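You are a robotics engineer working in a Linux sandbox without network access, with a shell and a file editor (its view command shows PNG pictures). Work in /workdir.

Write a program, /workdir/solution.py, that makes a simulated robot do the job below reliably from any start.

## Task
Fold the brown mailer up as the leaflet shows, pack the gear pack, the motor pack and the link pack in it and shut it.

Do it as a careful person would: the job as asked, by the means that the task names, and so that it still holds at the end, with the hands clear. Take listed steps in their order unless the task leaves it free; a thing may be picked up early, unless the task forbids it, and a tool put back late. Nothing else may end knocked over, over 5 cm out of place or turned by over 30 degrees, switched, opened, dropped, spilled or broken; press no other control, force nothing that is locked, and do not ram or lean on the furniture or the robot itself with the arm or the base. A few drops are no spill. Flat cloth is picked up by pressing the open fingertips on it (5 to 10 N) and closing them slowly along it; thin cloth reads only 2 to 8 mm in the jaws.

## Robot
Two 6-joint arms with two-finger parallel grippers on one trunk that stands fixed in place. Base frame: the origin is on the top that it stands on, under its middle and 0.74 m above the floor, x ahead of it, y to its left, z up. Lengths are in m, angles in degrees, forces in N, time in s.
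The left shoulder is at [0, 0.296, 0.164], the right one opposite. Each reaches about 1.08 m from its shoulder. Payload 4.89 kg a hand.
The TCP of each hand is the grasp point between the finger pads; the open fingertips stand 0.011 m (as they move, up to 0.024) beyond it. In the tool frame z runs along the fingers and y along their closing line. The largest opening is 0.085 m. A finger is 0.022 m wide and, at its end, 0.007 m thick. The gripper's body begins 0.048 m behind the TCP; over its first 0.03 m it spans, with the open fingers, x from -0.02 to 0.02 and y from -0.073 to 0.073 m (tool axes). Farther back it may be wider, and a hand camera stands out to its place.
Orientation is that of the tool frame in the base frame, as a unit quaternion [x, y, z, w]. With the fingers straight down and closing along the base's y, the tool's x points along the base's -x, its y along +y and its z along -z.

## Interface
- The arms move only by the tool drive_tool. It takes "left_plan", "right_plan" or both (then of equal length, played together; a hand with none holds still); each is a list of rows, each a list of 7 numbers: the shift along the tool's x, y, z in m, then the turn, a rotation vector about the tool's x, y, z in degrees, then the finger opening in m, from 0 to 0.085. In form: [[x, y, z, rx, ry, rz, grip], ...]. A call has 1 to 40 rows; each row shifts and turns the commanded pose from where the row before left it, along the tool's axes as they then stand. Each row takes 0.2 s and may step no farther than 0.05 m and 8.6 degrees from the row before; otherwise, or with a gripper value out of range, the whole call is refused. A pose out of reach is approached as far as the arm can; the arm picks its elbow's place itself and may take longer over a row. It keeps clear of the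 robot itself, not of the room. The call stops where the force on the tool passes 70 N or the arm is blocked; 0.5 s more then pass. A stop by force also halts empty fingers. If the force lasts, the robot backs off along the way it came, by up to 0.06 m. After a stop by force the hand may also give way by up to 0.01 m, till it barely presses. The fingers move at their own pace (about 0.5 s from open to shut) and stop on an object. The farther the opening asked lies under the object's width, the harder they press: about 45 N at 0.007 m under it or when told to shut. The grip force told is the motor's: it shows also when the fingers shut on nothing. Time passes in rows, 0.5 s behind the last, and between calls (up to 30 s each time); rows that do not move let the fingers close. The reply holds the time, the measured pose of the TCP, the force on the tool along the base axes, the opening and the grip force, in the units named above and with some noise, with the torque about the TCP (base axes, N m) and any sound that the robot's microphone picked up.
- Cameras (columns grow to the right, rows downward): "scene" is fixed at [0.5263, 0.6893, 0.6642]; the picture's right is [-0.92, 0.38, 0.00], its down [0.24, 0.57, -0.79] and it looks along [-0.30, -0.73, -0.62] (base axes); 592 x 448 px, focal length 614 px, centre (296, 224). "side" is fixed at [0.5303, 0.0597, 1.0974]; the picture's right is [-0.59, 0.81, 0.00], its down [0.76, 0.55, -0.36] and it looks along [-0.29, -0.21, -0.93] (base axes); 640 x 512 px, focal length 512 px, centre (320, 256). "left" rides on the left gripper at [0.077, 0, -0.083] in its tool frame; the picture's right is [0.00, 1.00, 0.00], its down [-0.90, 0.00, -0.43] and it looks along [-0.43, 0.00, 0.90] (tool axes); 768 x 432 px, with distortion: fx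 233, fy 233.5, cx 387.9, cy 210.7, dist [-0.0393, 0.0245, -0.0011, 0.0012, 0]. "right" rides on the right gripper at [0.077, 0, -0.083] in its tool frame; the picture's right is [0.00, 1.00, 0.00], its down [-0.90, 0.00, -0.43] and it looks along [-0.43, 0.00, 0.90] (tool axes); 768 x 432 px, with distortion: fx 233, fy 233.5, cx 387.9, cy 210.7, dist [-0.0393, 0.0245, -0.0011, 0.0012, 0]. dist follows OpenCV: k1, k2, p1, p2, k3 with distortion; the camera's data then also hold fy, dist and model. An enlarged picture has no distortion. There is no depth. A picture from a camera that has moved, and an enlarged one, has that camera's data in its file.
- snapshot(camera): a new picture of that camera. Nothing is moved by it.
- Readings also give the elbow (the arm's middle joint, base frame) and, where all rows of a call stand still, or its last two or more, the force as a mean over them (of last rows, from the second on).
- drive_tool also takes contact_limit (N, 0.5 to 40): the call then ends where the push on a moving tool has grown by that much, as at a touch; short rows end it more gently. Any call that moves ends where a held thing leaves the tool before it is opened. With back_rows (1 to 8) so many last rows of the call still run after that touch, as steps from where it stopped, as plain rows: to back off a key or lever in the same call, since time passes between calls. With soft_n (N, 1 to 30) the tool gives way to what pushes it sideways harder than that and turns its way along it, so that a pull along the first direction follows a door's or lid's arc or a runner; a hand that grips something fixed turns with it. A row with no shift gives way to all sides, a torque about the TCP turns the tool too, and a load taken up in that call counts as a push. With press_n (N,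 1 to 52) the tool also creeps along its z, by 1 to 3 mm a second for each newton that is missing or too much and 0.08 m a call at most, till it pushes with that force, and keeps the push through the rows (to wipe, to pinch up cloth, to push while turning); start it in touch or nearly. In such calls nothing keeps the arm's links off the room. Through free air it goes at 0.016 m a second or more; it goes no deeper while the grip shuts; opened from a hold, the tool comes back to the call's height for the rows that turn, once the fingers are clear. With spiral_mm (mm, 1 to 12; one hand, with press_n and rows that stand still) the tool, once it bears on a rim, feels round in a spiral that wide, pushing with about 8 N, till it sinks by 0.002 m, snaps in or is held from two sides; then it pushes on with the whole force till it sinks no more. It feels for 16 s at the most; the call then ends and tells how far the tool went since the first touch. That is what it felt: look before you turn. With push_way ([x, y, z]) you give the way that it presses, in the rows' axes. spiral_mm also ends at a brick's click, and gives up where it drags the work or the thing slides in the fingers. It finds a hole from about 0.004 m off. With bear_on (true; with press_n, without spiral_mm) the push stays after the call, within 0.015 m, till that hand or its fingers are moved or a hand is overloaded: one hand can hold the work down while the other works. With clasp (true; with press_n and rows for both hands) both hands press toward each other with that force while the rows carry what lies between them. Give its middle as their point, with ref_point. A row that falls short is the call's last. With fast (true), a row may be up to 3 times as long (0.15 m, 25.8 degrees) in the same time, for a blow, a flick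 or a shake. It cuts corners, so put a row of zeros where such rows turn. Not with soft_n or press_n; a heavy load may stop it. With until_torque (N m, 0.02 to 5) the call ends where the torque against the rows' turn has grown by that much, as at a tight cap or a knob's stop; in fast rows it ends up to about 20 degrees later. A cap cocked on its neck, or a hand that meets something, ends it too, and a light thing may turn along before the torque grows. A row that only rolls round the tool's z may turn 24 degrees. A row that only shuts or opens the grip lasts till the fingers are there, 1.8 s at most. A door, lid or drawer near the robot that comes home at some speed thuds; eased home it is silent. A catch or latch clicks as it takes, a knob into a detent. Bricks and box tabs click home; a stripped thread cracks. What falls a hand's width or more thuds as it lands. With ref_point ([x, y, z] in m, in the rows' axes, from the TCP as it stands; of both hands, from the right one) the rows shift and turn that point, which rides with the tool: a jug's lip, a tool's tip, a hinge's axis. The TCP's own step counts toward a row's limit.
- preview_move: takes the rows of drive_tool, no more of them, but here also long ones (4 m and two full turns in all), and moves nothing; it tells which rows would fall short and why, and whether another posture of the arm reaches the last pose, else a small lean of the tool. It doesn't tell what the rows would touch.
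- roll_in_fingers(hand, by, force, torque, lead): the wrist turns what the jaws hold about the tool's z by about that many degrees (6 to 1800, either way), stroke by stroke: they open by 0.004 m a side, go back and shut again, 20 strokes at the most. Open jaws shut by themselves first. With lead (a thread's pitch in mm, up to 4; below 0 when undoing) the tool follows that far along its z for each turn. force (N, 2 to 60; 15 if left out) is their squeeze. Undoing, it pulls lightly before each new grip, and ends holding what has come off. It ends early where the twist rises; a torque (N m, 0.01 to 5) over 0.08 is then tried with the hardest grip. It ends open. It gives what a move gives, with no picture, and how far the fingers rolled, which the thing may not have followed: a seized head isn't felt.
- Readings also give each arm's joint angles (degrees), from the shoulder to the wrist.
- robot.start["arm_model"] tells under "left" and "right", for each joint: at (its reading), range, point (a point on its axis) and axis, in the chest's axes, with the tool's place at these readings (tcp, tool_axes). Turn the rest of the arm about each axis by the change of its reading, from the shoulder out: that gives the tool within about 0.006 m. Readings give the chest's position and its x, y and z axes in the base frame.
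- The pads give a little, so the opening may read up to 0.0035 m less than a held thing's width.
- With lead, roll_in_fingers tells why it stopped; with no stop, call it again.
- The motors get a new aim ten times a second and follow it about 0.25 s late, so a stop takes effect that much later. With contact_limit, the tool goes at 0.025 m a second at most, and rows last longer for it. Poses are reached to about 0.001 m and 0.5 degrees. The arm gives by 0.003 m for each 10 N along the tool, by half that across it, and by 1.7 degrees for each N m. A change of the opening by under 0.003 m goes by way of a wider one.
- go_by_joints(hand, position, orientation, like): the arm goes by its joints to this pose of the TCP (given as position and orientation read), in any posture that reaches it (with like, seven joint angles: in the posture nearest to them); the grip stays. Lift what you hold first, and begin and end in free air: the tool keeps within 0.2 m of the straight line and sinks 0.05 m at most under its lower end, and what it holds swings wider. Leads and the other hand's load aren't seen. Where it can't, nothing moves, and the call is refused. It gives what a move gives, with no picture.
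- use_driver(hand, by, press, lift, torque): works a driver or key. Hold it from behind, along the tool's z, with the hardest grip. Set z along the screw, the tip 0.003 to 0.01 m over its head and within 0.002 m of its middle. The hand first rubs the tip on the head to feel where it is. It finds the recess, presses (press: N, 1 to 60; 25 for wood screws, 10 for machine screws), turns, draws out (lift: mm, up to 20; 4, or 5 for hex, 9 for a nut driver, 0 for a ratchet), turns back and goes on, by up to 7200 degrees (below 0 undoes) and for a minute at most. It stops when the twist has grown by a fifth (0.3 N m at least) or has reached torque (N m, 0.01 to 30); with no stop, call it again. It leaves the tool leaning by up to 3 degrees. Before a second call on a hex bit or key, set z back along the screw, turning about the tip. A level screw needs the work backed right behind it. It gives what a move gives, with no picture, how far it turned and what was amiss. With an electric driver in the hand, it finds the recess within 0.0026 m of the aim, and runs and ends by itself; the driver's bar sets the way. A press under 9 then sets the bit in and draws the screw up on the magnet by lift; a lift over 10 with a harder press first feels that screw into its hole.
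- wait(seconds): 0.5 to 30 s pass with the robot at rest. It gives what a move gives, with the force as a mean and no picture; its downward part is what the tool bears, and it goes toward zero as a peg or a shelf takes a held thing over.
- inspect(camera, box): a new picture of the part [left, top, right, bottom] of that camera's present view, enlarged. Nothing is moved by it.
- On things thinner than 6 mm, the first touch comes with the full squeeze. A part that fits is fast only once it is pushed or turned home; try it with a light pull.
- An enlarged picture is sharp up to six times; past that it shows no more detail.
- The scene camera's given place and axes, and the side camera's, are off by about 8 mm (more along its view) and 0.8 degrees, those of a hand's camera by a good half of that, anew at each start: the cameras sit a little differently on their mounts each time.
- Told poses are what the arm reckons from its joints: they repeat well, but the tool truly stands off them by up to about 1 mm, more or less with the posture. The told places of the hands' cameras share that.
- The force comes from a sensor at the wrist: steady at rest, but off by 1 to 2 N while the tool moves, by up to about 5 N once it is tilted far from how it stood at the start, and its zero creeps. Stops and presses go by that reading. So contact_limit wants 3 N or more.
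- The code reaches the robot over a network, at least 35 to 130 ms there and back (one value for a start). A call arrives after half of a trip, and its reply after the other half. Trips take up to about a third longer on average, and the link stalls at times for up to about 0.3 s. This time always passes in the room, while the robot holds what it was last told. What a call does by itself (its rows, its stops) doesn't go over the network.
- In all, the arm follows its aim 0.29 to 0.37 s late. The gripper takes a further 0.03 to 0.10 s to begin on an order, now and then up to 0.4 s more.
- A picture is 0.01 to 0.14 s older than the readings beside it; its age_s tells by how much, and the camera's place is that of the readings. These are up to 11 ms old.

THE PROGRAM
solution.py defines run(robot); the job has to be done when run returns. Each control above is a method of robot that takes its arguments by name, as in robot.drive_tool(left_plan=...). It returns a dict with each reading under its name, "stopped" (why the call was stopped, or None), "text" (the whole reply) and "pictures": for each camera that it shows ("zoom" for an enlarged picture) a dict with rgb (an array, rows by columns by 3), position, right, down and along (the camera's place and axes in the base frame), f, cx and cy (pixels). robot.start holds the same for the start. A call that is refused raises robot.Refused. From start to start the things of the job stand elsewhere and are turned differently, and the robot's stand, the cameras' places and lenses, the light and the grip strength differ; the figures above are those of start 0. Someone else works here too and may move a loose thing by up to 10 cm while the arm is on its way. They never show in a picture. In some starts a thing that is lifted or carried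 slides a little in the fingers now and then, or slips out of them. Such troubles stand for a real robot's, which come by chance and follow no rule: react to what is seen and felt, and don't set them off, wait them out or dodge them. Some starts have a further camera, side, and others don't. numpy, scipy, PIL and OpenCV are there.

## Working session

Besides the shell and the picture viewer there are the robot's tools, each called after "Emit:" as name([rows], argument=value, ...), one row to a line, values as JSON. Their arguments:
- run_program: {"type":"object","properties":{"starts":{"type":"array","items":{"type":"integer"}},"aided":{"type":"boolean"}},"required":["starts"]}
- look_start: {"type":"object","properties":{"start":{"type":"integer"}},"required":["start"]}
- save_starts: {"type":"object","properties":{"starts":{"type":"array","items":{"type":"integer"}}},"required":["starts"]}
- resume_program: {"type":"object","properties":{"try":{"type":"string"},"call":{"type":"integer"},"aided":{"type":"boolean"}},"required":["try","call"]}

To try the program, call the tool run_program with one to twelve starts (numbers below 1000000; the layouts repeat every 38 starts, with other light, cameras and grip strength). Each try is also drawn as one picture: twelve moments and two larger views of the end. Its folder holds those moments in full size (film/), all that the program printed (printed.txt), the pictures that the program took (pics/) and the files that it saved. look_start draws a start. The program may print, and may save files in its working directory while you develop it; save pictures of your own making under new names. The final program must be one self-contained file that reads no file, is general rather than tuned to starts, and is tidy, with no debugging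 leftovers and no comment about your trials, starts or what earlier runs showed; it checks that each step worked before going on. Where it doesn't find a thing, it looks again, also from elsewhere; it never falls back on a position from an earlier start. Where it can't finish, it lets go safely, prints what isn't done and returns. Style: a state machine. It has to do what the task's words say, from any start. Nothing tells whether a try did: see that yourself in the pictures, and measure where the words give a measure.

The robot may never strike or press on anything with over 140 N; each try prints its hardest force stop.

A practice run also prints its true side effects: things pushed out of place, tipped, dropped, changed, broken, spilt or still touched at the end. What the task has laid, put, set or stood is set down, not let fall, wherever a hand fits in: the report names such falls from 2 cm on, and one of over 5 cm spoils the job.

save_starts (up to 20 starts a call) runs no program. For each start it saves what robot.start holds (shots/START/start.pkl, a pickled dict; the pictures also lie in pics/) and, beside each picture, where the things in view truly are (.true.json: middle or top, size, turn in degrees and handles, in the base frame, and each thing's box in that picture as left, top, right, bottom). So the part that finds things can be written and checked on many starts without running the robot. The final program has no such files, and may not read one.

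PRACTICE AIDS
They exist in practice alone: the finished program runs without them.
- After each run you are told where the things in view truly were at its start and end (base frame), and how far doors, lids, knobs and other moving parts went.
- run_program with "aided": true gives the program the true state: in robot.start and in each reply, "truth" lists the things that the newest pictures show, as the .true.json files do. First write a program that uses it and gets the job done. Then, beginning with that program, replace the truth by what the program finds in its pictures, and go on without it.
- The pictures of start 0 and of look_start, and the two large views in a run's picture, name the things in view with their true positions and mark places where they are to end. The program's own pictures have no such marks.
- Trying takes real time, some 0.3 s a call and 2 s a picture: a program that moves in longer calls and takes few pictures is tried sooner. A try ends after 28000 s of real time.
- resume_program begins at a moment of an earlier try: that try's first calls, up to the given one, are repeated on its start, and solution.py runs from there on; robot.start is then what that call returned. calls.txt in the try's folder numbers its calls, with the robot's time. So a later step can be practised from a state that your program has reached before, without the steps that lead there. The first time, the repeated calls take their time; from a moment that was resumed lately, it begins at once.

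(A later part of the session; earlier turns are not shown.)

Emit:
run_program(starts=[295,294,269,299,271,272,274,276,277,278,279,280])

```text
start 295: the program ran to its end; ended at 664 s after 349 calls; force stops 0; side effects: none; picture: runs/040_start295/film.png
truly, at the start (base frame, m): brown mailer middle [0.262, 0.0, 0.002], turned 114.0 degrees; gear pack middle [0.088, -0.297, 0.008], turned 78.0 degrees; brown mailer inside top [0.258, -0.002, 0.003], turned 114.0 degrees; motor pack middle [0.314, 0.307, 0.009], turned 9.0 degrees; link pack middle [0.215, 0.377, 0.008], turned 108.0 degrees; brown mailer left front ear middle [0.409, -0.084, 0.002], turned to -0.0 degrees (shut 90.0, open 0.0); brown mailer front wall middle [0.356, 0.041, 0.002], turned to 0.0 degrees (shut 90.0, open 0.0); brown mailer left wall top middle [0.335, -0.17, 0.002], turned to 0.0 degrees (shut 90.0, open 0.0); brown mailer left outer wall middle [0.319, -0.133, 0.002], turned to 0.0 degrees (shut 90.0, open 0.0); brown mailer left inner wall middle [0.351, -0.206, 0.002], turned to 0.0 degrees (shut 90.0, open 0.0); brown mailer right front ear middle [0.301, 0.164, 0.002], turned to -0.0 degrees (shut 90.0, open 0.0)
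truly, at the end (base frame, m): brown mailer middle [0.329, -0.004, 0.002], turned -90.0 degrees; gear pack middle [0.332, -0.058, 0.011], turned -179.0 degrees; brown mailer inside top [0.333, -0.004, 0.003], turned -90.0 degrees; motor pack middle [0.334, -0.001, 0.012], turned -179.0 degrees; link pack middle [0.333, 0.054, 0.011], turned 180.0 degrees; brown mailer right wall top middle [0.33, -0.109, 0.075], turned to 86.6 degrees (shut 90.0, open 0.0); brown mailer left wall top middle [0.328, 0.102, 0.074], turned to 92.1 degrees (shut 90.0, open 0.0); brown mailer right lid wing middle [0.331, -0.1, 0.046], turned to 90.2 degrees (shut 90.0, open 0.0); brown mailer left lid wing middle [0.33, 0.092, 0.046], turned to 93.3 degrees (shut 90.0, open 0.0); brown mailer right front ear middle [0.294, -0.109, 0.036], turned to 89.6 degrees (shut 90.0, open 0.0); brown mailer right outer wall middle [0.33, -0.112, 0.038], turned to 89.6 degrees (shut 90.0, open 0.0); brown mailer left outer wall middle [0.328, 0.105, 0.038], turned to 89.6 degrees (shut 90.0, open 0.0); brown mailer left front ear middle [0.292, 0.101, 0.036], turned to 89.6 degrees (shut 90.0, open 0.0); brown mailer right inner wall middle [0.33, -0.105, 0.039], turned to 92.8 degrees (shut 90.0, open 0.0); brown mailer left inner wall middle [0.328, 0.098, 0.038], turned to 87.3 degrees (shut 90.0, open 0.0); brown mailer left back ear middle [0.365, 0.102, 0.037], turned to 89.6 degrees (shut 90.0, open 0.0)
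truly, parts that move: brown mailer left front ear turns from 90 (shut) to 0 (open) degrees: -0 at the start, -77.3 to 150.4 on the way, 89.6 at the end; brown mailer front wall turns from 90 (shut) to 0 (open) degrees: 0 at the start, 0 to 161.1 on the way, 90.8 at the end; brown mailer left wall top turns from 90 (shut) to 0 (open) degrees: 0 at the start, 0 to 92.5 on the way, 92.1 at the end; brown mailer left outer wall turns from 90 (shut) to 0 (open) degrees: 0 at the start, -0.1 to 90.4 on the way, 89.6 at the end; brown mailer left inner wall turns from 90 (shut) to 0 (open) degrees: 0 at the start, -0.9 to 109.1 on the way, 87.3 at the end; brown mailer right front ear turns from 90 (shut) to 0 (open) degrees: -0 at the start, -77.3 to 149 on the way, 89.6 at the end; brown mailer left back ear turns from 90 (shut) to 0 (open) degrees: 0 at the start, -77.2 to 148.5 on the way, 89.6 at the end; brown mailer right outer wall turns from 90 (shut) to 0 (open) degrees: -0 at the start, -0.1 to 90.4 on the way, 89.6 at the end
Trouble with raising the front wall: stopped in row 6 (left hand): the held thing left the tool; the commanded pose is now the measured one
The mailer is folded, packed and shut.

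start 294: the program ran to its end; ended at 621 s after 323 calls; force stops 0; side effects: none; picture: runs/040_start294/film.png
truly, at the start (base frame, m): brown mailer middle [0.317, -0.053, 0.002], turned 95.0 degrees; gear pack middle [0.238, -0.429, 0.008], turned 64.0 degrees; brown mailer inside top [0.313, -0.053, 0.003], turned 95.0 degrees; motor pack middle [0.075, 0.229, 0.009], turned -67.0 degrees; link pack middle [0.277, 0.267, 0.008], turned 107.0 degrees; brown mailer left front ear middle [0.43, -0.178, 0.002], turned to -0.0 degrees (shut 90.0, open 0.0); brown mailer right front ear middle [0.407, 0.091, 0.002], turned to -0.0 degrees (shut 90.0, open 0.0); brown mailer right inner wall middle [0.298, 0.171, 0.002], turned to 0.0 degrees (shut 90.0, open 0.0); brown mailer right wall top middle [0.301, 0.132, 0.002], turned to 0.0 degrees (shut 90.0, open 0.0); brown mailer right outer wall middle [0.305, 0.092, 0.002], turned to -0.0 degrees (shut 90.0, open 0.0); brown mailer left inner wall middle [0.337, -0.276, 0.002], turned to 0.0 degrees (shut 90.0, open 0.0); brown mailer left wall top middle [0.333, -0.237, 0.002], turned to 0.0 degrees (shut 90.0, open 0.0); brown mailer left outer wall middle [0.33, -0.197, 0.002], turned to 0.0 degrees (shut 90.0, open 0.0); brown mailer front wall middle [0.42, -0.044, 0.002], turned to 0.0 degrees (shut 90.0, open 0.0)
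truly, at the end (base frame, m): brown mailer middle [0.322, -0.003, 0.002], turned -85.0 degrees; gear pack middle [0.329, -0.056, 0.011], turned -176.0 degrees; brown mailer inside top [0.326, -0.002, 0.003], turned -85.0 degrees; motor pack middle [0.327, 0.0, 0.012], turned 5.0 degrees; link pack middle [0.323, 0.054, 0.011], turned -175.0 degrees; brown mailer left wall top middle [0.314, 0.102, 0.074], turned to 91.1 degrees (shut 90.0, open 0.0); brown mailer right wall top middle [0.331, -0.107, 0.075], turned to 88.3 degrees (shut 90.0, open 0.0); brown mailer left lid wing middle [0.315, 0.093, 0.046], turned to 91.9 degrees (shut 90.0, open 0.0); brown mailer right front ear middle [0.294, -0.11, 0.037], turned to 89.6 degrees (shut 90.0, open 0.0); brown mailer right lid wing middle [0.33, -0.098, 0.046], turned to 93.4 degrees (shut 90.0, open 0.0); brown mailer left outer wall middle [0.314, 0.106, 0.038], turned to 89.6 degrees (shut 90.0, open 0.0); brown mailer right outer wall middle [0.331, -0.111, 0.038], turned to 89.6 degrees (shut 90.0, open 0.0); brown mailer left front ear middle [0.278, 0.099, 0.037], turned to 89.6 degrees (shut 90.0, open 0.0); brown mailer left inner wall middle [0.314, 0.098, 0.038], turned to 88.3 degrees (shut 90.0, open 0.0); brown mailer right inner wall middle [0.331, -0.104, 0.039], turned to 91.1 degrees (shut 90.0, open 0.0); brown mailer left back ear middle [0.35, 0.105, 0.036], turned to 89.6 degrees (shut 90.0, open 0.0)
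truly, parts that move: brown mailer left front ear turns from 90 (shut) to 0 (open) degrees: -0 at the start, -76.2 to 150.3 on the way, 89.6 at the end; brown mailer right front ear turns from 90 (shut) to 0 (open) degrees: -0 at the start, -76.2 to 149.5 on the way, 89.6 at the end; brown mailer right inner wall turns from 90 (shut) to 0 (open) degrees: 0 at the start, -0.5 to 120.2 on the way, 91.1 at the end; brown mailer right wall top turns from 90 (shut) to 0 (open) degrees: 0 at the start, 0 to 89.7 on the way, 88.3 at the end; brown mailer right outer wall turns from 90 (shut) to 0 (open) degrees: -0 at the start, -0.1 to 90.4 on the way, 89.6 at the end; brown mailer left inner wall turns from 90 (shut) to 0 (open) degrees: 0 at the start, -0.8 to 109.5 on the way, 88.3 at the end; brown mailer left wall top turns from 90 (shut) to 0 (open) degrees: 0 at the start, 0 to 92.4 on the way, 91.1 at the end; brown mailer left outer wall turns from 90 (shut) to 0 (open) degrees: 0 at the start, -0.1 to 90.4 on the way, 89.6 at the end
The mailer is folded, packed and shut.

start 269: the program ran to its end; ended at 635 s after 315 calls; force stops 0; side effects: none; picture: runs/040_start269/film.png
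truly, at the start (base frame, m): brown mailer middle [0.23, -0.068, 0.002], turned 83.0 degrees; gear pack middle [0.27, -0.521, 0.008], turned 146.0 degrees; brown mailer inside top [0.226, -0.067, 0.003], turned 83.0 degrees; motor pack middle [0.301, 0.298, 0.009], turned 148.0 degrees; link pack middle [0.035, 0.201, 0.008], turned -28.0 degrees; brown mailer left front ear middle [0.315, -0.214, 0.002], turned to -0.0 degrees (shut 90.0, open 0.0); brown mailer right front ear middle [0.348, 0.054, 0.002], turned to -0.0 degrees (shut 90.0, open 0.0); brown mailer front wall middle [0.332, -0.08, 0.002], turned to 0.0 degrees (shut 90.0, open 0.0); brown mailer right inner wall middle [0.257, 0.155, 0.002], turned to 0.0 degrees (shut 90.0, open 0.0); brown mailer right wall top middle [0.253, 0.116, 0.002], turned to 0.0 degrees (shut 90.0, open 0.0); brown mailer right outer wall middle [0.248, 0.076, 0.002], turned to -0.0 degrees (shut 90.0, open 0.0); brown mailer left wall top middle [0.208, -0.251, 0.002], turned to 0.0 degrees (shut 90.0, open 0.0); brown mailer left inner wall middle [0.203, -0.29, 0.002], turned to 0.0 degrees (shut 90.0, open 0.0); brown mailer left outer wall middle [0.213, -0.212, 0.002], turned to 0.0 degrees (shut 90.0, open 0.0)
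truly, at the end (base frame, m): brown mailer middle [0.326, 0.003, 0.002], turned -89.0 degrees; gear pack middle [0.329, -0.049, 0.011], turned -179.0 degrees; brown mailer inside top [0.33, 0.003, 0.003], turned -89.0 degrees; motor pack middle [0.328, 0.006, 0.012], turned 1.0 degrees; link pack middle [0.328, 0.061, 0.011], turned 1.0 degrees; brown mailer left wall top middle [0.324, 0.108, 0.075], turned to 90.1 degrees (shut 90.0, open 0.0); brown mailer right wall top middle [0.328, -0.102, 0.075], turned to 87.7 degrees (shut 90.0, open 0.0); brown mailer left lid wing middle [0.327, 0.099, 0.046], turned to 92.3 degrees (shut 90.0, open 0.0); brown mailer right lid wing middle [0.33, -0.094, 0.046], turned to 90.2 degrees (shut 90.0, open 0.0); brown mailer left outer wall middle [0.324, 0.111, 0.038], turned to 89.6 degrees (shut 90.0, open 0.0); brown mailer right outer wall middle [0.328, -0.106, 0.038], turned to 89.6 degrees (shut 90.0, open 0.0); brown mailer right front ear middle [0.292, -0.103, 0.036], turned to 89.6 degrees (shut 90.0, open 0.0); brown mailer left front ear middle [0.288, 0.107, 0.036], turned to 89.6 degrees (shut 90.0, open 0.0); brown mailer left inner wall middle [0.324, 0.104, 0.039], turned to 89.4 degrees (shut 90.0, open 0.0); brown mailer right inner wall middle [0.328, -0.099, 0.039], turned to 91.8 degrees (shut 90.0, open 0.0); brown mailer left back ear middle [0.361, 0.109, 0.037], turned to 89.6 degrees (shut 90.0, open 0.0)
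truly, parts that move: brown mailer left front ear turns from 90 (shut) to 0 (open) degrees: -0 at the start, -76.8 to 151.1 on the way, 89.6 at the end; brown mailer right front ear turns from 90 (shut) to 0 (open) degrees: -0 at the start, -76.8 to 150.1 on the way, 89.6 at the end; brown mailer front wall turns from 90 (shut) to 0 (open) degrees: 0 at the start, 0 to 161 on the way, 91 at the end; brown mailer right inner wall turns from 90 (shut) to 0 (open) degrees: 0 at the start, -1 to 120.1 on the way, 91.8 at the end; brown mailer right wall top turns from 90 (shut) to 0 (open) degrees: 0 at the start, 0 to 88.3 on the way, 87.7 at the end; brown mailer right outer wall turns from 90 (shut) to 0 (open) degrees: -0 at the start, -0.1 to 90.4 on the way, 89.6 at the end; brown mailer left wall top turns from 90 (shut) to 0 (open) degrees: 0 at the start, 0 to 91 on the way, 90.1 at the end; brown mailer left inner wall turns from 90 (shut) to 0 (open) degrees: 0 at the start, 0 to 111 on the way, 89.4 at the end
The mailer is folded, packed and shut.

start 299: the program ran to its end; ended at 690 s after 335 calls; force stops 0; side effects: none; picture: runs/040_start299/film.png
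truly, at the start (base frame, m): brown mailer middle [0.188, -0.002, 0.002], turned 123.0 degrees; gear pack middle [0.217, -0.434, 0.008], turned 168.0 degrees; brown mailer inside top [0.185, -0.004, 0.003], turned 123.0 degrees; motor pack middle [0.252, 0.32, 0.009], turned -167.0 degrees; brown mailer left front ear middle [0.347, -0.061, 0.002], turned to -0.0 degrees (shut 90.0, open 0.0); brown mailer left inner wall middle [0.31, -0.191, 0.002], turned to 0.0 degrees (shut 90.0, open 0.0); brown mailer left wall top middle [0.288, -0.158, 0.002], turned to 0.0 degrees (shut 90.0, open 0.0); brown mailer left outer wall middle [0.267, -0.124, 0.002], turned to 0.0 degrees (shut 90.0, open 0.0)
truly, at the end (base frame, m): brown mailer middle [0.308, 0.012, 0.002], turned -88.0 degrees; gear pack middle [0.314, -0.042, 0.011], turned -178.0 degrees; brown mailer inside top [0.312, 0.012, 0.003], turned -88.0 degrees; motor pack middle [0.31, 0.013, 0.012], turned -178.0 degrees; brown mailer left wall top middle [0.304, 0.117, 0.075], turned to 90.9 degrees (shut 90.0, open 0.0); brown mailer right wall top middle [0.311, -0.093, 0.075], turned to 88.3 degrees (shut 90.0, open 0.0); brown mailer left lid wing middle [0.307, 0.108, 0.047], turned to 92.9 degrees (shut 90.0, open 0.0); brown mailer left outer wall middle [0.304, 0.12, 0.038], turned to 89.6 degrees (shut 90.0, open 0.0); brown mailer right lid wing middle [0.313, -0.084, 0.047], turned to 91.9 degrees (shut 90.0, open 0.0); brown mailer left inner wall middle [0.304, 0.113, 0.038], turned to 88.5 degrees (shut 90.0, open 0.0); brown mailer left front ear middle [0.268, 0.116, 0.036], turned to 89.6 degrees (shut 90.0, open 0.0); brown mailer right outer wall middle [0.311, -0.097, 0.038],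 turned to 89.6 degrees (shut 90.0, open 0.0); brown mailer right front ear middle [0.276, -0.094, 0.036], turned to 89.6 degrees (shut 90.0, open 0.0); brown mailer right inner wall middle [0.311, -0.089, 0.039], turned to 91.1 degrees (shut 90.0, open 0.0); brown mailer left back ear middle [0.341, 0.118, 0.037], turned to 89.6 degrees (shut 90.0, open 0.0); brown mailer right back ear middle [0.348, -0.092, 0.037], turned to 89.6 degrees (shut 90.0, open 0.0)
truly, parts that move: brown mailer left front ear turns from 90 (shut) to 0 (open) degrees: -0 at the start, -76.7 to 150.2 on the way, 89.6 at the end; brown mailer left inner wall turns from 90 (shut) to 0 (open) degrees: 0 at the start, -0.7 to 110.7 on the way, 88.5 at the end; brown mailer left wall top turns from 90 (shut) to 0 (open) degrees: 0 at the start, 0 to 91.8 on the way, 90.9 at the end; brown mailer left outer wall turns from 90 (shut) to 0 (open) degrees: 0 at the start, -0.1 to 90.4 on the way, 89.6 at the end; brown mailer front wall turns from 90 (shut) to 0 (open) degrees: 0 at the start, 0 to 160.9 on the way, 90.9 at the end; brown mailer right front ear turns from 90 (shut) to 0 (open) degrees: -0 at the start, -76.7 to 150.8 on the way, 89.6 at the end; brown mailer left back ear turns from 90 (shut) to 0 (open) degrees: 0 at the start, -78.4 to 147.1 on the way, 89.6 at the end; brown mailer right outer wall turns from 90 (shut) to 0 (open) degrees: -0 at the start, -0.1 to 90.4 on the way, 89.6 at the end
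The mailer is folded, packed and shut.

start 271: the program ran to its end; ended at 611 s after 327 calls; force stops 0; side effects: none; picture: runs/040_start271/film.png
truly, at the start (base frame, m): brown mailer middle [0.356, 0.002, 0.002], turned 101.0 degrees; gear pack middle [0.184, -0.287, 0.008], turned 158.0 degrees; brown mailer inside top [0.352, 0.001, 0.003], turned 101.0 degrees; motor pack middle [0.075, 0.21, 0.009], turned 171.0 degrees; link pack middle [0.207, 0.367, 0.008], turned -127.0 degrees; brown mailer left front ear middle [0.481, -0.112, 0.002], turned to -0.0 degrees (shut 90.0, open 0.0); brown mailer left wall top middle [0.39, -0.18, 0.002], turned to 0.0 degrees (shut 90.0, open 0.0); brown mailer left inner wall middle [0.397, -0.218, 0.002], turned to 0.0 degrees (shut 90.0, open 0.0); brown mailer left outer wall middle [0.383, -0.14, 0.002], turned to 0.0 degrees (shut 90.0, open 0.0); brown mailer front wall middle [0.457, 0.021, 0.002], turned to 0.0 degrees (shut 90.0, open 0.0); brown mailer left back ear middle [0.281, -0.149, 0.002], turned to 0.0 degrees (shut 90.0, open 0.0); brown mailer back wall middle [0.255, -0.017, 0.002], turned to -0.0 degrees (shut 90.0, open 0.0)
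truly, at the end (base frame, m): brown mailer middle [0.326, -0.002, 0.002], turned -88.0 degrees; gear pack middle [0.33, -0.055, 0.011], turned -178.0 degrees; brown mailer inside top [0.33, -0.002, 0.003], turned -88.0 degrees; motor pack middle [0.329, 0.001, 0.012], turned -178.0 degrees; link pack middle [0.325, 0.057, 0.011], turned -178.0 degrees; brown mailer right wall top middle [0.329, -0.107, 0.074], turned to 92.8 degrees (shut 90.0, open 0.0); brown mailer left wall top middle [0.322, 0.103, 0.074], turned to 94.2 degrees (shut 90.0, open 0.0); brown mailer right lid wing middle [0.329, -0.098, 0.046], turned to 91.2 degrees (shut 90.0, open 0.0); brown mailer left lid wing middle [0.322, 0.094, 0.046], turned to 92.4 degrees (shut 90.0, open 0.0); brown mailer left outer wall middle [0.322, 0.107, 0.038], turned to 89.7 degrees (shut 90.0, open 0.0); brown mailer right front ear middle [0.293, -0.108, 0.037], turned to 89.6 degrees (shut 90.0, open 0.0); brown mailer right outer wall middle [0.33, -0.11, 0.038], turned to 89.6 degrees (shut 90.0, open 0.0); brown mailer left front ear middle [0.285, 0.102, 0.037], turned to 89.6 degrees (shut 90.0, open 0.0); brown mailer right inner wall middle [0.329, -0.103, 0.038], turned to 86.7 degrees (shut 90.0, open 0.0); brown mailer left inner wall middle [0.322, 0.099, 0.038], turned to 85.2 degrees (shut 90.0, open 0.0); brown mailer left back ear middle [0.358, 0.104, 0.036], turned to 89.6 degrees (shut 90.0, open 0.0)
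truly, parts that move: brown mailer left front ear turns from 90 (shut) to 0 (open) degrees: -0 at the start, -76.2 to 151 on the way, 89.6 at the end; brown mailer left wall top turns from 90 (shut) to 0 (open) degrees: 0 at the start, 0 to 97.5 on the way, 94.2 at the end; brown mailer left inner wall turns from 90 (shut) to 0 (open) degrees: 0 at the start, -0.1 to 109.3 on the way, 85.2 at the end; brown mailer left outer wall turns from 90 (shut) to 0 (open) degrees: 0 at the start, -0.1 to 90.4 on the way, 89.7 at the end; brown mailer front wall turns from 90 (shut) to 0 (open) degrees: 0 at the start, 0 to 160.8 on the way, 89.2 at the end; brown mailer left back ear turns from 90 (shut) to 0 (open) degrees: 0 at the start, -77.8 to 146.7 on the way, 89.6 at the end; brown mailer back wall turns from 90 (shut) to 0 (open) degrees: -0 at the start, -0 to 161.3 on the way, 91 at the end; brown mailer right front ear turns from 90 (shut) to 0 (open) degrees: -0 at the start, -76.2 to 150.8 on the way, 89.6 at the end
The mailer is folded, packed and shut.

start 272: the program ran to its end; ended at 608 s after 311 calls; force stops 0; side effects: none; picture: runs/040_start272/film.png
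truly, at the start (base frame, m): brown mailer middle [0.34, -0.075, 0.002], turned 85.0 degrees; gear pack middle [0.234, -0.441, 0.008], turned -88.0 degrees; brown mailer inside top [0.336, -0.074, 0.003], turned 85.0 degrees; motor pack middle [0.138, 0.247, 0.009], turned -72.0 degrees; link pack middle [0.317, 0.303, 0.008], turned 161.0 degrees; brown mailer left front ear middle [0.43, -0.218, 0.002], turned to -0.0 degrees (shut 90.0, open 0.0); brown mailer right front ear middle [0.454, 0.051, 0.002], turned to -0.0 degrees (shut 90.0, open 0.0); brown mailer left inner wall middle [0.32, -0.298, 0.002], turned to 0.0 degrees (shut 90.0, open 0.0); brown mailer left wall top middle [0.324, -0.259, 0.002], turned to 0.0 degrees (shut 90.0, open 0.0); brown mailer left outer wall middle [0.328, -0.219, 0.002], turned to 0.0 degrees (shut 90.0, open 0.0); brown mailer front wall middle [0.443, -0.084, 0.002], turned to 0.0 degrees (shut 90.0, open 0.0); brown mailer right inner wall middle [0.361, 0.149, 0.002], turned to 0.0 degrees (shut 90.0, open 0.0); brown mailer right wall top middle [0.357, 0.109, 0.002], turned to 0.0 degrees (shut 90.0, open 0.0); brown mailer right outer wall middle [0.353, 0.07, 0.002], turned to -0.0 degrees (shut 90.0, open 0.0)
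truly, at the end (base frame, m): brown mailer middle [0.338, 0.001, 0.002], turned -90.0 degrees; gear pack middle [0.339, -0.052, 0.011], turned 0.0 degrees; brown mailer inside top [0.342, 0.001, 0.003], turned -90.0 degrees; motor pack middle [0.34, 0.002, 0.012], turned 0.0 degrees; link pack middle [0.342, 0.059, 0.011], turned -179.0 degrees; brown mailer left wall top middle [0.338, 0.106, 0.074], turned to 92.3 degrees (shut 90.0, open 0.0); brown mailer right wall top middle [0.337, -0.104, 0.075], turned to 88.0 degrees (shut 90.0, open 0.0); brown mailer left lid wing middle [0.34, 0.098, 0.046], turned to 90.8 degrees (shut 90.0, open 0.0); brown mailer right lid wing middle [0.34, -0.094, 0.046], turned to 93.8 degrees (shut 90.0, open 0.0); brown mailer left outer wall middle [0.338, 0.11, 0.038], turned to 89.6 degrees (shut 90.0, open 0.0); brown mailer left front ear middle [0.302, 0.106, 0.036], turned to 89.6 degrees (shut 90.0, open 0.0); brown mailer right outer wall middle [0.337, -0.108, 0.038], turned to 89.6 degrees (shut 90.0, open 0.0); brown mailer right front ear middle [0.302, -0.104, 0.036], turned to 89.6 degrees (shut 90.0, open 0.0); brown mailer left inner wall middle [0.338, 0.102, 0.038], turned to 87.1 degrees (shut 90.0, open 0.0); brown mailer right inner wall middle [0.337, -0.1, 0.039], turned to 91.4 degrees (shut 90.0, open 0.0); brown mailer left back ear middle [0.375, 0.106, 0.037], turned to 89.6 degrees (shut 90.0, open 0.0)
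truly, parts that move: brown mailer left front ear turns from 90 (shut) to 0 (open) degrees: -0 at the start, -75.9 to 150.1 on the way, 89.6 at the end; brown mailer right front ear turns from 90 (shut) to 0 (open) degrees: -0 at the start, -75.9 to 150.4 on the way, 89.6 at the end; brown mailer left inner wall turns from 90 (shut) to 0 (open) degrees: 0 at the start, -0.1 to 109.4 on the way, 87.1 at the end; brown mailer left wall top turns from 90 (shut) to 0 (open) degrees: 0 at the start, 0 to 92.7 on the way, 92.3 at the end; brown mailer left outer wall turns from 90 (shut) to 0 (open) degrees: 0 at the start, -0.1 to 90.4 on the way, 89.6 at the end; brown mailer front wall turns from 90 (shut) to 0 (open) degrees: 0 at the start, 0 to 160.7 on the way, 91 at the end; brown mailer right inner wall turns from 90 (shut) to 0 (open) degrees: 0 at the start, -0.5 to 111.8 on the way, 91.4 at the end; brown mailer right wall top turns from 90 (shut) to 0 (open) degrees: 0 at the start, 0 to 89.2 on the way, 88 at the end
The mailer is folded, packed and shut.

start 274: the program ran to its end; ended at 628 s after 325 calls; force stops 0; side effects: none; picture: runs/040_start274/film.png
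truly, at the start (base frame, m): brown mailer middle [0.3, -0.008, 0.002], turned 98.0 degrees; gear pack middle [0.182, -0.288, 0.008], turned -31.0 degrees; brown mailer inside top [0.296, -0.008, 0.003], turned 98.0 degrees; motor pack middle [0.338, 0.365, 0.009], turned -65.0 degrees; link pack middle [0.193, 0.296, 0.008], turned 171.0 degrees; brown mailer left front ear middle [0.42, -0.127, 0.002], turned to -0.0 degrees (shut 90.0, open 0.0); brown mailer front wall middle [0.402, 0.007, 0.002], turned to 0.0 degrees (shut 90.0, open 0.0); brown mailer left outer wall middle [0.321, -0.151, 0.002], turned to 0.0 degrees (shut 90.0, open 0.0); brown mailer left wall top middle [0.327, -0.191, 0.002], turned to 0.0 degrees (shut 90.0, open 0.0); brown mailer left inner wall middle [0.333, -0.229, 0.002], turned to 0.0 degrees (shut 90.0, open 0.0); brown mailer right front ear middle [0.381, 0.141, 0.002], turned to -0.0 degrees (shut 90.0, open 0.0); brown mailer right inner wall middle [0.268, 0.214, 0.002], turned to 0.0 degrees (shut 90.0, open 0.0); brown mailer right wall top middle [0.274, 0.175, 0.002], turned to 0.0 degrees (shut 90.0, open 0.0); brown mailer left back ear middle [0.219, -0.156, 0.002], turned to 0.0 degrees (shut 90.0, open 0.0); brown mailer right outer wall middle [0.279, 0.136, 0.002], turned to -0.0 degrees (shut 90.0, open 0.0); brown mailer back wall middle [0.198, -0.023, 0.002], turned to -0.0 degrees (shut 90.0, open 0.0)
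truly, at the end (base frame, m): brown mailer middle [0.327, -0.004, 0.002], turned -88.0 degrees; gear pack middle [0.326, -0.058, 0.011], turned 0.0 degrees; brown mailer inside top [0.331, -0.004, 0.003], turned -88.0 degrees; motor pack middle [0.328, -0.001, 0.012], turned 1.0 degrees; link pack middle [0.328, 0.052, 0.011], turned -179.0 degrees; brown mailer right wall top middle [0.33, -0.109, 0.075], turned to 90.7 degrees (shut 90.0, open 0.0); brown mailer left wall top middle [0.324, 0.101, 0.074], turned to 92.8 degrees (shut 90.0, open 0.0); brown mailer right lid wing middle [0.331, -0.101, 0.046], turned to 90.7 degrees (shut 90.0, open 0.0); brown mailer left lid wing middle [0.326, 0.092, 0.046], turned to 92.7 degrees (shut 90.0, open 0.0); brown mailer right front ear middle [0.294, -0.11, 0.037], turned to 89.6 degrees (shut 90.0, open 0.0); brown mailer right outer wall middle [0.33, -0.113, 0.038], turned to 89.6 degrees (shut 90.0, open 0.0); brown mailer left outer wall middle [0.324, 0.104, 0.038], turned to 89.6 degrees (shut 90.0, open 0.0); brown mailer left front ear middle [0.288, 0.1, 0.037], turned to 89.6 degrees (shut 90.0, open 0.0); brown mailer right inner wall middle [0.33, -0.105, 0.038], turned to 88.7 degrees (shut 90.0, open 0.0); brown mailer left inner wall middle [0.324, 0.097, 0.038], turned to 86.7 degrees (shut 90.0, open 0.0); brown mailer left back ear middle [0.36, 0.102, 0.037], turned to 89.6 degrees (shut 90.0, open 0.0)
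truly, parts that move: brown mailer left front ear turns from 90 (shut) to 0 (open) degrees: -0 at the start, -75.5 to 151.4 on the way, 89.6 at the end; brown mailer front wall turns from 90 (shut) to 0 (open) degrees: 0 at the start, 0 to 160.6 on the way, 90.5 at the end; brown mailer left outer wall turns from 90 (shut) to 0 (open) degrees: 0 at the start, -0.1 to 90.5 on the way, 89.6 at the end; brown mailer left wall top turns from 90 (shut) to 0 (open) degrees: 0 at the start, 0 to 94.5 on the way, 92.8 at the end; brown mailer left inner wall turns from 90 (shut) to 0 (open) degrees: 0 at the start, -0.6 to 110.9 on the way, 86.7 at the end; brown mailer right front ear turns from 90 (shut) to 0 (open) degrees: -0 at the start, -75.5 to 151.1 on the way, 89.6 at the end; brown mailer right inner wall turns from 90 (shut) to 0 (open) degrees: 0 at the start, -0.3 to 119.9 on the way, 88.7 at the end; brown mailer right wall top turns from 90 (shut) to 0 (open) degrees: 0 at the start, 0 to 91.9 on the way, 90.7 at the end
The mailer is folded, packed and shut.

start 276: the program ran to its end; ended at 709 s after 357 calls; force stops 0; side effects: none; picture: runs/040_start276/film.png
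truly, at the start (base frame, m): brown mailer middle [0.306, -0.012, 0.002], turned 106.0 degrees; gear pack middle [0.273, -0.391, 0.008], turned 79.0 degrees; brown mailer inside top [0.303, -0.013, 0.003], turned 106.0 degrees; motor pack middle [0.407, 0.303, 0.009], turned -172.0 degrees; link pack middle [0.095, 0.156, 0.008], turned -160.0 degrees; brown mailer left front ear middle [0.441, -0.114, 0.002], turned to -0.0 degrees (shut 90.0, open 0.0); brown mailer left inner wall middle [0.368, -0.227, 0.002], turned to 0.0 degrees (shut 90.0, open 0.0); brown mailer left wall top middle [0.357, -0.19, 0.002], turned to 0.0 degrees (shut 90.0, open 0.0); brown mailer left outer wall middle [0.346, -0.151, 0.002], turned to 0.0 degrees (shut 90.0, open 0.0); brown mailer front wall middle [0.405, 0.016, 0.002], turned to 0.0 degrees (shut 90.0, open 0.0); brown mailer left back ear middle [0.245, -0.169, 0.002], turned to 0.0 degrees (shut 90.0, open 0.0)
truly, at the end (base frame, m): brown mailer middle [0.331, -0.004, 0.002], turned -89.0 degrees; gear pack middle [0.335, -0.058, 0.011], turned 1.0 degrees; brown mailer inside top [0.335, -0.004, 0.003], turned -89.0 degrees; motor pack middle [0.333, -0.001, 0.012], turned -179.0 degrees; link pack middle [0.333, 0.062, 0.011], turned 1.0 degrees; brown mailer right wall top middle [0.333, -0.11, 0.075], turned to 86.0 degrees (shut 90.0, open 0.0); brown mailer left wall top middle [0.329, 0.101, 0.074], turned to 91.6 degrees (shut 90.0, open 0.0); brown mailer right lid wing middle [0.334, -0.1, 0.047], turned to 93.1 degrees (shut 90.0, open 0.0); brown mailer left lid wing middle [0.331, 0.092, 0.047], turned to 91.9 degrees (shut 90.0, open 0.0); brown mailer right front ear middle [0.297, -0.11,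 0.036], turned to 89.6 degrees (shut 90.0, open 0.0); brown mailer right outer wall middle [0.333, -0.113, 0.038], turned to 89.6 degrees (shut 90.0, open 0.0); brown mailer left outer wall middle [0.329, 0.104, 0.038], turned to 89.6 degrees (shut 90.0, open 0.0); brown mailer left front ear middle [0.293, 0.1, 0.036], turned to 89.6 degrees (shut 90.0, open 0.0); brown mailer right inner wall middle [0.333, -0.106, 0.039], turned to 93.5 degrees (shut 90.0, open 0.0); brown mailer left inner wall middle [0.329, 0.097, 0.038], turned to 87.8 degrees (shut 90.0, open 0.0); brown mailer left back ear middle [0.366, 0.101, 0.037], turned to 89.6 degrees (shut 90.0, open 0.0)
truly, parts that move: brown mailer left front ear turns from 90 (shut) to 0 (open) degrees: -0 at the start, -76.5 to 150.3 on the way, 89.6 at the end; brown mailer left inner wall turns from 90 (shut) to 0 (open) degrees: 0 at the start, -0.9 to 110 on the way, 87.8 at the end; brown mailer left wall top turns from 90 (shut) to 0 (open) degrees: 0 at the start, 0 to 92.3 on the way, 91.6 at the end; brown mailer left outer wall turns from 90 (shut) to 0 (open) degrees: 0 at the start, -0.1 to 90.4 on the way, 89.6 at the end; brown mailer front wall turns from 90 (shut) to 0 (open) degrees: 0 at the start, 0 to 160.9 on the way, 91 at the end; brown mailer left back ear turns from 90 (shut) to 0 (open) degrees: 0 at the start, -77.9 to 147.7 on the way, 89.6 at the end; brown mailer right front ear turns from 90 (shut) to 0 (open) degrees: -0 at the start, -76.5 to 149.5 on the way, 89.6 at the end; brown mailer right wall top turns from 90 (shut) to 0 (open) degrees: 0 at the start, 0 to 87.1 on the way, 86 at the end
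Trouble with raising the front wall: stopped in row 9 (left hand): the held thing left the tool; the commanded pose is now the measured one
Trouble with packing the link pack: the pack has slipped out of the fingers
The mailer is folded, packed and shut.

start 277: the program ran to its end; ended at 639 s after 335 calls; force stops 0; side effects: none; picture: runs/040_start277/film.png
truly, at the start (base frame, m): brown mailer middle [0.274, -0.119, 0.002], turned 101.0 degrees; gear pack middle [0.326, -0.445, 0.008], turned -100.0 degrees; brown mailer inside top [0.27, -0.12, 0.003], turned 101.0 degrees; motor pack middle [0.366, 0.257, 0.009], turned 160.0 degrees; link pack middle [0.164, 0.245, 0.008], turned -108.0 degrees; brown mailer right front ear middle [0.347, 0.034, 0.002], turned to -0.0 degrees (shut 90.0, open 0.0); brown mailer left front ear middle [0.401, -0.231, 0.002], turned to -0.0 degrees (shut 90.0, open 0.0); brown mailer left inner wall middle [0.319, -0.338, 0.002], turned to 0.0 degrees (shut 90.0, open 0.0); brown mailer right inner wall middle [0.229, 0.101, 0.002], turned to 0.0 degrees (shut 90.0, open 0.0); brown mailer right wall top middle [0.237, 0.062, 0.002], turned to 0.0 degrees (shut 90.0, open 0.0); brown mailer front wall middle [0.375, -0.098, 0.002], turned to 0.0 degrees (shut 90.0, open 0.0); brown mailer left wall top middle [0.311, -0.3, 0.002], turned to 0.0 degrees (shut 90.0, open 0.0); brown mailer right outer wall middle [0.245, 0.023, 0.002], turned to -0.0 degrees (shut 90.0, open 0.0)
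truly, at the end (base frame, m): brown mailer middle [0.326, -0.003, 0.002], turned -87.0 degrees; gear pack middle [0.336, -0.054, 0.011], turned 3.0 degrees; brown mailer inside top [0.33, -0.002, 0.003], turned -87.0 degrees; motor pack middle [0.329, 0.0, 0.012], turned 3.0 degrees; link pack middle [0.324, 0.054, 0.011], turned 3.0 degrees; brown mailer left wall top middle [0.32, 0.102, 0.074], turned to 91.5 degrees (shut 90.0, open 0.0); brown mailer right wall top middle [0.333, -0.108, 0.075], turned to 88.1 degrees (shut 90.0, open 0.0); brown mailer left lid wing middle [0.323, 0.093, 0.047], turned to 92.2 degrees (shut 90.0, open 0.0); brown mailer right lid wing middle [0.334, -0.098, 0.047], turned to 92.2 degrees (shut 90.0, open 0.0); brown mailer right front ear middle [0.297, -0.11, 0.036], turned to 89.6 degrees (shut 90.0, open 0.0); brown mailer left outer wall middle [0.32, 0.106, 0.038], turned to 89.6 degrees (shut 90.0, open 0.0); brown mailer right outer wall middle [0.333, -0.111, 0.038], turned to 89.6 degrees (shut 90.0, open 0.0); brown mailer left front ear middle [0.284, 0.1, 0.036], turned to 89.6 degrees (shut 90.0, open 0.0); brown mailer left inner wall middle [0.32, 0.098, 0.038], turned to 88.0 degrees (shut 90.0, open 0.0); brown mailer right inner wall middle [0.333, -0.104, 0.039], turned to 91.4 degrees (shut 90.0, open 0.0); brown mailer left back ear middle [0.357, 0.104, 0.037], turned to 89.6 degrees (shut 90.0, open 0.0)
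truly, parts that move: brown mailer right front ear turns from 90 (shut) to 0 (open) degrees: -0 at the start, -76.2 to 150 on the way, 89.6 at the end; brown mailer left front ear turns from 90 (shut) to 0 (open) degrees: -0 at the start, -76.2 to 150.8 on the way, 89.6 at the end; brown mailer left inner wall turns from 90 (shut) to 0 (open) degrees: 0 at the start, -0.9 to 110.8 on the way, 88 at the end; brown mailer right inner wall turns from 90 (shut) to 0 (open) degrees: 0 at the start, -0.3 to 119.7 on the way, 91.4 at the end; brown mailer right wall top turns from 90 (shut) to 0 (open) degrees: 0 at the start, 0 to 89.2 on the way, 88.1 at the end; brown mailer front wall turns from 90 (shut) to 0 (open) degrees: 0 at the start, 0 to 160.8 on the way, 90.9 at the end; brown mailer left wall top turns from 90 (shut) to 0 (open) degrees: 0 at the start, 0 to 92.5 on the way, 91.5 at the end; brown mailer right outer wall turns from 90 (shut) to 0 (open) degrees: -0 at the start, -0.1 to 90.4 on the way, 89.6 at the end
Trouble with raising the front wall: the fingers did not close on the motor pack
The mailer is folded, packed and shut.

start 278: the program ran to its end; ended at 647 s after 328 calls; force stops 0; side effects: none; picture: runs/040_start278/film.png
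truly, at the start (base frame, m): brown mailer middle [0.272, 0.007, 0.002], turned 92.0 degrees; gear pack middle [0.137, -0.243, 0.008], turned -147.0 degrees; brown mailer inside top [0.268, 0.007, 0.003], turned 92.0 degrees; motor pack middle [0.397, 0.288, 0.009], turned -121.0 degrees; link pack middle [0.144, 0.25, 0.008], turned 166.0 degrees; brown mailer left front ear middle [0.379, -0.124, 0.002], turned to -0.0 degrees (shut 90.0, open 0.0); brown mailer front wall middle [0.375, 0.011, 0.002], turned to 0.0 degrees (shut 90.0, open 0.0); brown mailer left outer wall middle [0.278, -0.138, 0.002], turned to 0.0 degrees (shut 90.0, open 0.0); brown mailer left wall top middle [0.279, -0.178, 0.002], turned to 0.0 degrees (shut 90.0, open 0.0); brown mailer left inner wall middle [0.281, -0.217, 0.002], turned to 0.0 degrees (shut 90.0, open 0.0); brown mailer right front ear middle [0.369, 0.146, 0.002], turned to -0.0 degrees (shut 90.0, open 0.0)
truly, at the end (base frame, m): brown mailer middle [0.325, -0.004, 0.002], turned -86.0 degrees; gear pack middle [0.332, -0.057, 0.011], turned 3.0 degrees; brown mailer inside top [0.329, -0.003, 0.003], turned -86.0 degrees; motor pack middle [0.33, -0.001, 0.012], turned 3.0 degrees; link pack middle [0.326, 0.052, 0.011], turned -176.0 degrees; brown mailer left wall top middle [0.319, 0.101, 0.074], turned to 91.6 degrees (shut 90.0, open 0.0); brown mailer right wall top middle [0.332, -0.109, 0.075], turned to 90.0 degrees (shut 90.0, open 0.0); brown mailer left lid wing middle [0.321, 0.092, 0.045], turned to 92.7 degrees (shut 90.0, open 0.0); brown mailer right lid wing middle [0.333, -0.1, 0.045], turned to 90.7 degrees (shut 90.0, open 0.0); brown mailer right front ear middle [0.296, -0.111,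 0.037], turned to 89.6 degrees (shut 90.0, open 0.0); brown mailer left outer wall middle [0.318, 0.105, 0.038], turned to 89.6 degrees (shut 90.0, open 0.0); brown mailer right outer wall middle [0.332, -0.112, 0.038], turned to 89.6 degrees (shut 90.0, open 0.0); brown mailer left front ear middle [0.283, 0.099, 0.037], turned to 89.6 degrees (shut 90.0, open 0.0); brown mailer left inner wall middle [0.319, 0.098, 0.038], turned to 87.9 degrees (shut 90.0, open 0.0); brown mailer right inner wall middle [0.332, -0.105, 0.039], turned to 89.4 degrees (shut 90.0, open 0.0); brown mailer left back ear middle [0.355, 0.104, 0.037], turned to 89.6 degrees (shut 90.0, open 0.0)
truly, parts that move: brown mailer left front ear turns from 90 (shut) to 0 (open) degrees: -0 at the start, -77.1 to 150.5 on the way, 89.6 at the end; brown mailer front wall turns from 90 (shut) to 0 (open) degrees: 0 at the start, 0 to 161.1 on the way, 90.3 at the end; brown mailer left outer wall turns from 90 (shut) to 0 (open) degrees: 0 at the start, -0.1 to 90.4 on the way, 89.6 at the end; brown mailer left wall top turns from 90 (shut) to 0 (open) degrees: 0 at the start, 0 to 92.9 on the way, 91.6 at the end; brown mailer left inner wall turns from 90 (shut) to 0 (open) degrees: 0 at the start, -0.8 to 111.4 on the way, 87.9 at the end; brown mailer right front ear turns from 90 (shut) to 0 (open) degrees: -0 at the start, -77.1 to 149.9 on the way, 89.6 at the end; brown mailer right inner wall turns from 90 (shut) to 0 (open) degrees: 0 at the start, -0.8 to 120.3 on the way, 89.4 at the end; brown mailer right wall top turns from 90 (shut) to 0 (open) degrees: 0 at the start, 0 to 90.7 on the way, 90 at the end
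The mailer is folded, packed and shut.

start 279: the program ran to its end; ended at 619 s after 321 calls; force stops 0; side effects: none; picture: runs/040_start279/film.png
truly, at the start (base frame, m): brown mailer middle [0.275, -0.032, 0.002], turned 109.0 degrees; gear pack middle [0.305, -0.382, 0.008], turned 16.0 degrees; brown mailer inside top [0.272, -0.033, 0.003], turned 109.0 degrees; motor pack middle [0.335, 0.234, 0.009], turned -129.0 degrees; link pack middle [0.249, 0.383, 0.008], turned 22.0 degrees; brown mailer left front ear middle [0.416, -0.126, 0.002], turned to -0.0 degrees (shut 90.0, open 0.0); brown mailer left inner wall middle [0.349, -0.243, 0.002], turned to 0.0 degrees (shut 90.0, open 0.0); brown mailer left wall top middle [0.336, -0.206, 0.002], turned to 0.0 degrees (shut 90.0, open 0.0); brown mailer left outer wall middle [0.323, -0.169, 0.002], turned to 0.0 degrees (shut 90.0, open 0.0); brown mailer right front ear middle [0.327, 0.129, 0.002], turned to -0.0 degrees (shut 90.0, open 0.0); brown mailer front wall middle [0.373, 0.002, 0.002], turned to 0.0 degrees (shut 90.0, open 0.0); brown mailer left back ear middle [0.224, -0.193, 0.002], turned to 0.0 degrees (shut 90.0, open 0.0); brown mailer right inner wall middle [0.202, 0.18, 0.002], turned to 0.0 degrees (shut 90.0, open 0.0); brown mailer right wall top middle [0.215, 0.143, 0.002], turned to 0.0 degrees (shut 90.0, open 0.0); brown mailer right outer wall middle [0.228, 0.105, 0.002], turned to -0.0 degrees (shut 90.0, open 0.0)
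truly, at the end (base frame, m): brown mailer middle [0.336, -0.002, 0.002], turned -86.0 degrees; gear pack middle [0.344, -0.053, 0.011], turned 4.0 degrees; brown mailer inside top [0.34, -0.002, 0.003], turned -86.0 degrees; motor pack middle [0.341, -0.002, 0.012], turned 4.0 degrees; link pack middle [0.334, 0.053, 0.011], turned 4.0 degrees; brown mailer left wall top middle [0.328, 0.103, 0.074], turned to 92.2 degrees (shut 90.0, open 0.0); brown mailer right wall top middle [0.343, -0.107, 0.075], turned to 90.2 degrees (shut 90.0, open 0.0); brown mailer left lid wing middle [0.331, 0.094, 0.046], turned to 91.6 degrees (shut 90.0, open 0.0); brown mailer right lid wing middle [0.344, -0.098, 0.046], turned to 91.6 degrees (shut 90.0, open 0.0); brown mailer right front ear middle [0.308, -0.109, 0.036], turned to 89.6 degrees (shut 90.0, open 0.0); brown mailer left outer wall middle [0.328, 0.106, 0.038], turned to 89.6 degrees (shut 90.0, open 0.0); brown mailer right outer wall middle [0.344, -0.11, 0.038], turned to 89.6 degrees (shut 90.0, open 0.0); brown mailer left front ear middle [0.293, 0.1, 0.036], turned to 89.6 degrees (shut 90.0, open 0.0); brown mailer left inner wall middle [0.329, 0.099, 0.038], turned to 87.2 degrees (shut 90.0, open 0.0); brown mailer right inner wall middle [0.343, -0.103, 0.039], turned to 89.2 degrees (shut 90.0, open 0.0); brown mailer left back ear middle [0.365, 0.106, 0.037], turned to 89.6 degrees (shut 90.0, open 0.0)
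truly, parts that move: brown mailer left front ear turns from 90 (shut) to 0 (open) degrees: -0 at the start, -76.8 to 150.5 on the way, 89.6 at the end; brown mailer left inner wall turns from 90 (shut) to 0 (open) degrees: 0 at the start, -0.9 to 110.3 on the way, 87.2 at the end; brown mailer left wall top turns from 90 (shut) to 0 (open) degrees: 0 at the start, 0 to 92.9 on the way, 92.2 at the end; brown mailer left outer wall turns from 90 (shut) to 0 (open) degrees: 0 at the start, -0.2 to 90.4 on the way, 89.6 at the end; brown mailer right front ear turns from 90 (shut) to 0 (open) degrees: -0 at the start, -76.8 to 148.9 on the way, 89.6 at the end; brown mailer front wall turns from 90 (shut) to 0 (open) degrees: 0 at the start, 0 to 161 on the way, 90.7 at the end; brown mailer left back ear turns from 90 (shut) to 0 (open) degrees: 0 at the start, -78 to 148 on the way, 89.6 at the end; brown mailer right inner wall turns from 90 (shut) to 0 (open) degrees: 0 at the start, -0.9 to 118 on the way, 89.2 at the end
Trouble with raising the front wall: the fingers did not close on the motor pack
The mailer is folded, packed and shut.

start 280: the program ran to its end; ended at 597 s after 302 calls; force stops 0; side effects: none; picture: runs/040_start280/film.png
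truly, at the start (base frame, m): brown mailer middle [0.279, -0.125, 0.002], turned 98.0 degrees; gear pack middle [0.328, -0.473, 0.008], turned 110.0 degrees; brown mailer inside top [0.275, -0.125, 0.003], turned 98.0 degrees; motor pack middle [0.368, 0.306, 0.009], turned 29.0 degrees; link pack middle [0.105, 0.211, 0.008], turned -30.0 degrees; brown mailer right front ear middle [0.362, 0.023, 0.002], turned to -0.0 degrees (shut 90.0, open 0.0); brown mailer left front ear middle [0.398, -0.245, 0.002], turned to -0.0 degrees (shut 90.0, open 0.0); brown mailer front wall middle [0.381, -0.111, 0.002], turned to 0.0 degrees (shut 90.0, open 0.0); brown mailer left inner wall middle [0.309, -0.347, 0.002], turned to 0.0 degrees (shut 90.0, open 0.0); brown mailer left wall top middle [0.304, -0.308, 0.002], turned to 0.0 degrees (shut 90.0, open 0.0); brown mailer right wall top middle [0.254, 0.058, 0.002], turned to 0.0 degrees (shut 90.0, open 0.0); brown mailer right inner wall middle [0.249, 0.097, 0.002], turned to 0.0 degrees (shut 90.0, open 0.0); brown mailer right outer wall middle [0.26, 0.019, 0.002], turned to -0.0 degrees (shut 90.0, open 0.0); brown mailer left outer wall middle [0.298, -0.269, 0.002], turned to 0.0 degrees (shut 90.0, open 0.0)
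truly, at the end (base frame, m): brown mailer middle [0.326, 0.003, 0.002], turned -90.0 degrees; gear pack middle [0.33, -0.05, 0.011], turned 180.0 degrees; brown mailer inside top [0.33, 0.003, 0.003], turned -90.0 degrees; motor pack middle [0.328, 0.003, 0.012], turned -180.0 degrees; link pack middle [0.328, 0.058, 0.011], turned 0.0 degrees; brown mailer left wall top middle [0.325, 0.108, 0.074], turned to 94.0 degrees (shut 90.0, open 0.0); brown mailer right wall top middle [0.327, -0.103, 0.074], turned to 91.7 degrees (shut 90.0, open 0.0); brown mailer left lid wing middle [0.327, 0.099, 0.046], turned to 91.4 degrees (shut 90.0, open 0.0); brown mailer right lid wing middle [0.328, -0.093, 0.046], turned to 92.2 degrees (shut 90.0, open 0.0); brown mailer right front ear middle [0.291, -0.103, 0.037], turned to 89.6 degrees (shut 90.0, open 0.0); brown mailer left outer wall middle [0.325, 0.111, 0.038], turned to 89.7 degrees (shut 90.0, open 0.0); brown mailer right outer wall middle [0.327, -0.106, 0.038], turned to 89.6 degrees (shut 90.0, open 0.0); brown mailer left front ear middle [0.289, 0.107, 0.037], turned to 89.6 degrees (shut 90.0, open 0.0); brown mailer right inner wall middle [0.327, -0.099, 0.038], turned to 87.7 degrees (shut 90.0, open 0.0); brown mailer left inner wall middle [0.325, 0.104, 0.038], turned to 85.5 degrees (shut 90.0, open 0.0); brown mailer left back ear middle [0.362, 0.108, 0.037], turned to 89.6 degrees (shut 90.0, open 0.0)
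truly, parts that move: brown mailer right front ear turns from 90 (shut) to 0 (open) degrees: -0 at the start, -76.3 to 149.5 on the way, 89.6 at the end; brown mailer left front ear turns from 90 (shut) to 0 (open) degrees: -0 at the start, -76.3 to 149.8 on the way, 89.6 at the end; brown mailer front wall turns from 90 (shut) to 0 (open) degrees: 0 at the start, 0 to 160.8 on the way, 90.1 at the end; brown mailer left inner wall turns from 90 (shut) to 0 (open) degrees: 0 at the start, -0.9 to 109.2 on the way, 85.5 at the end; brown mailer left wall top turns from 90 (shut) to 0 (open) degrees: 0 at the start, 0 to 95.7 on the way, 94 at the end; brown mailer right wall top turns from 90 (shut) to 0 (open) degrees: 0 at the start, 0 to 93 on the way, 91.7 at the end; brown mailer right inner wall turns from 90 (shut) to 0 (open) degrees: 0 at the start, -0.3 to 120.9 on the way, 87.7 at the end; brown mailer right outer wall turns from 90 (shut) to 0 (open) degrees: -0 at the start, -0.1 to 90.4 on the way, 89.6 at the end
The mailer is folded, packed and shut.
```

```bash
cd /workdir && cp solution.py dev/final_040.py && ls runs/040_start299 runs/040_start299/pics | tail -40
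```

```text
253_right.json
253_right.png
265_right.json
265_right.png
267_right.json
267_right.png
279_right.json
279_right.png
282_left.json
282_left.png
293_left.json
293_left.png
295_left.json
295_left.png
307_left.json
307_left.png
309_left.json
309_left.png
320_left.json
320_left.png
323_left.json
323_left.png
324_right.json
324_right.png
331_left.json
331_left.png
332_right.json
332_right.png
345_left.json
345_left.png
346_right.json
346_right.png
359_left.json
359_left.png
360_right.json
360_right.png
380_left.json
380_left.png
381_right.json
381_right.png
```

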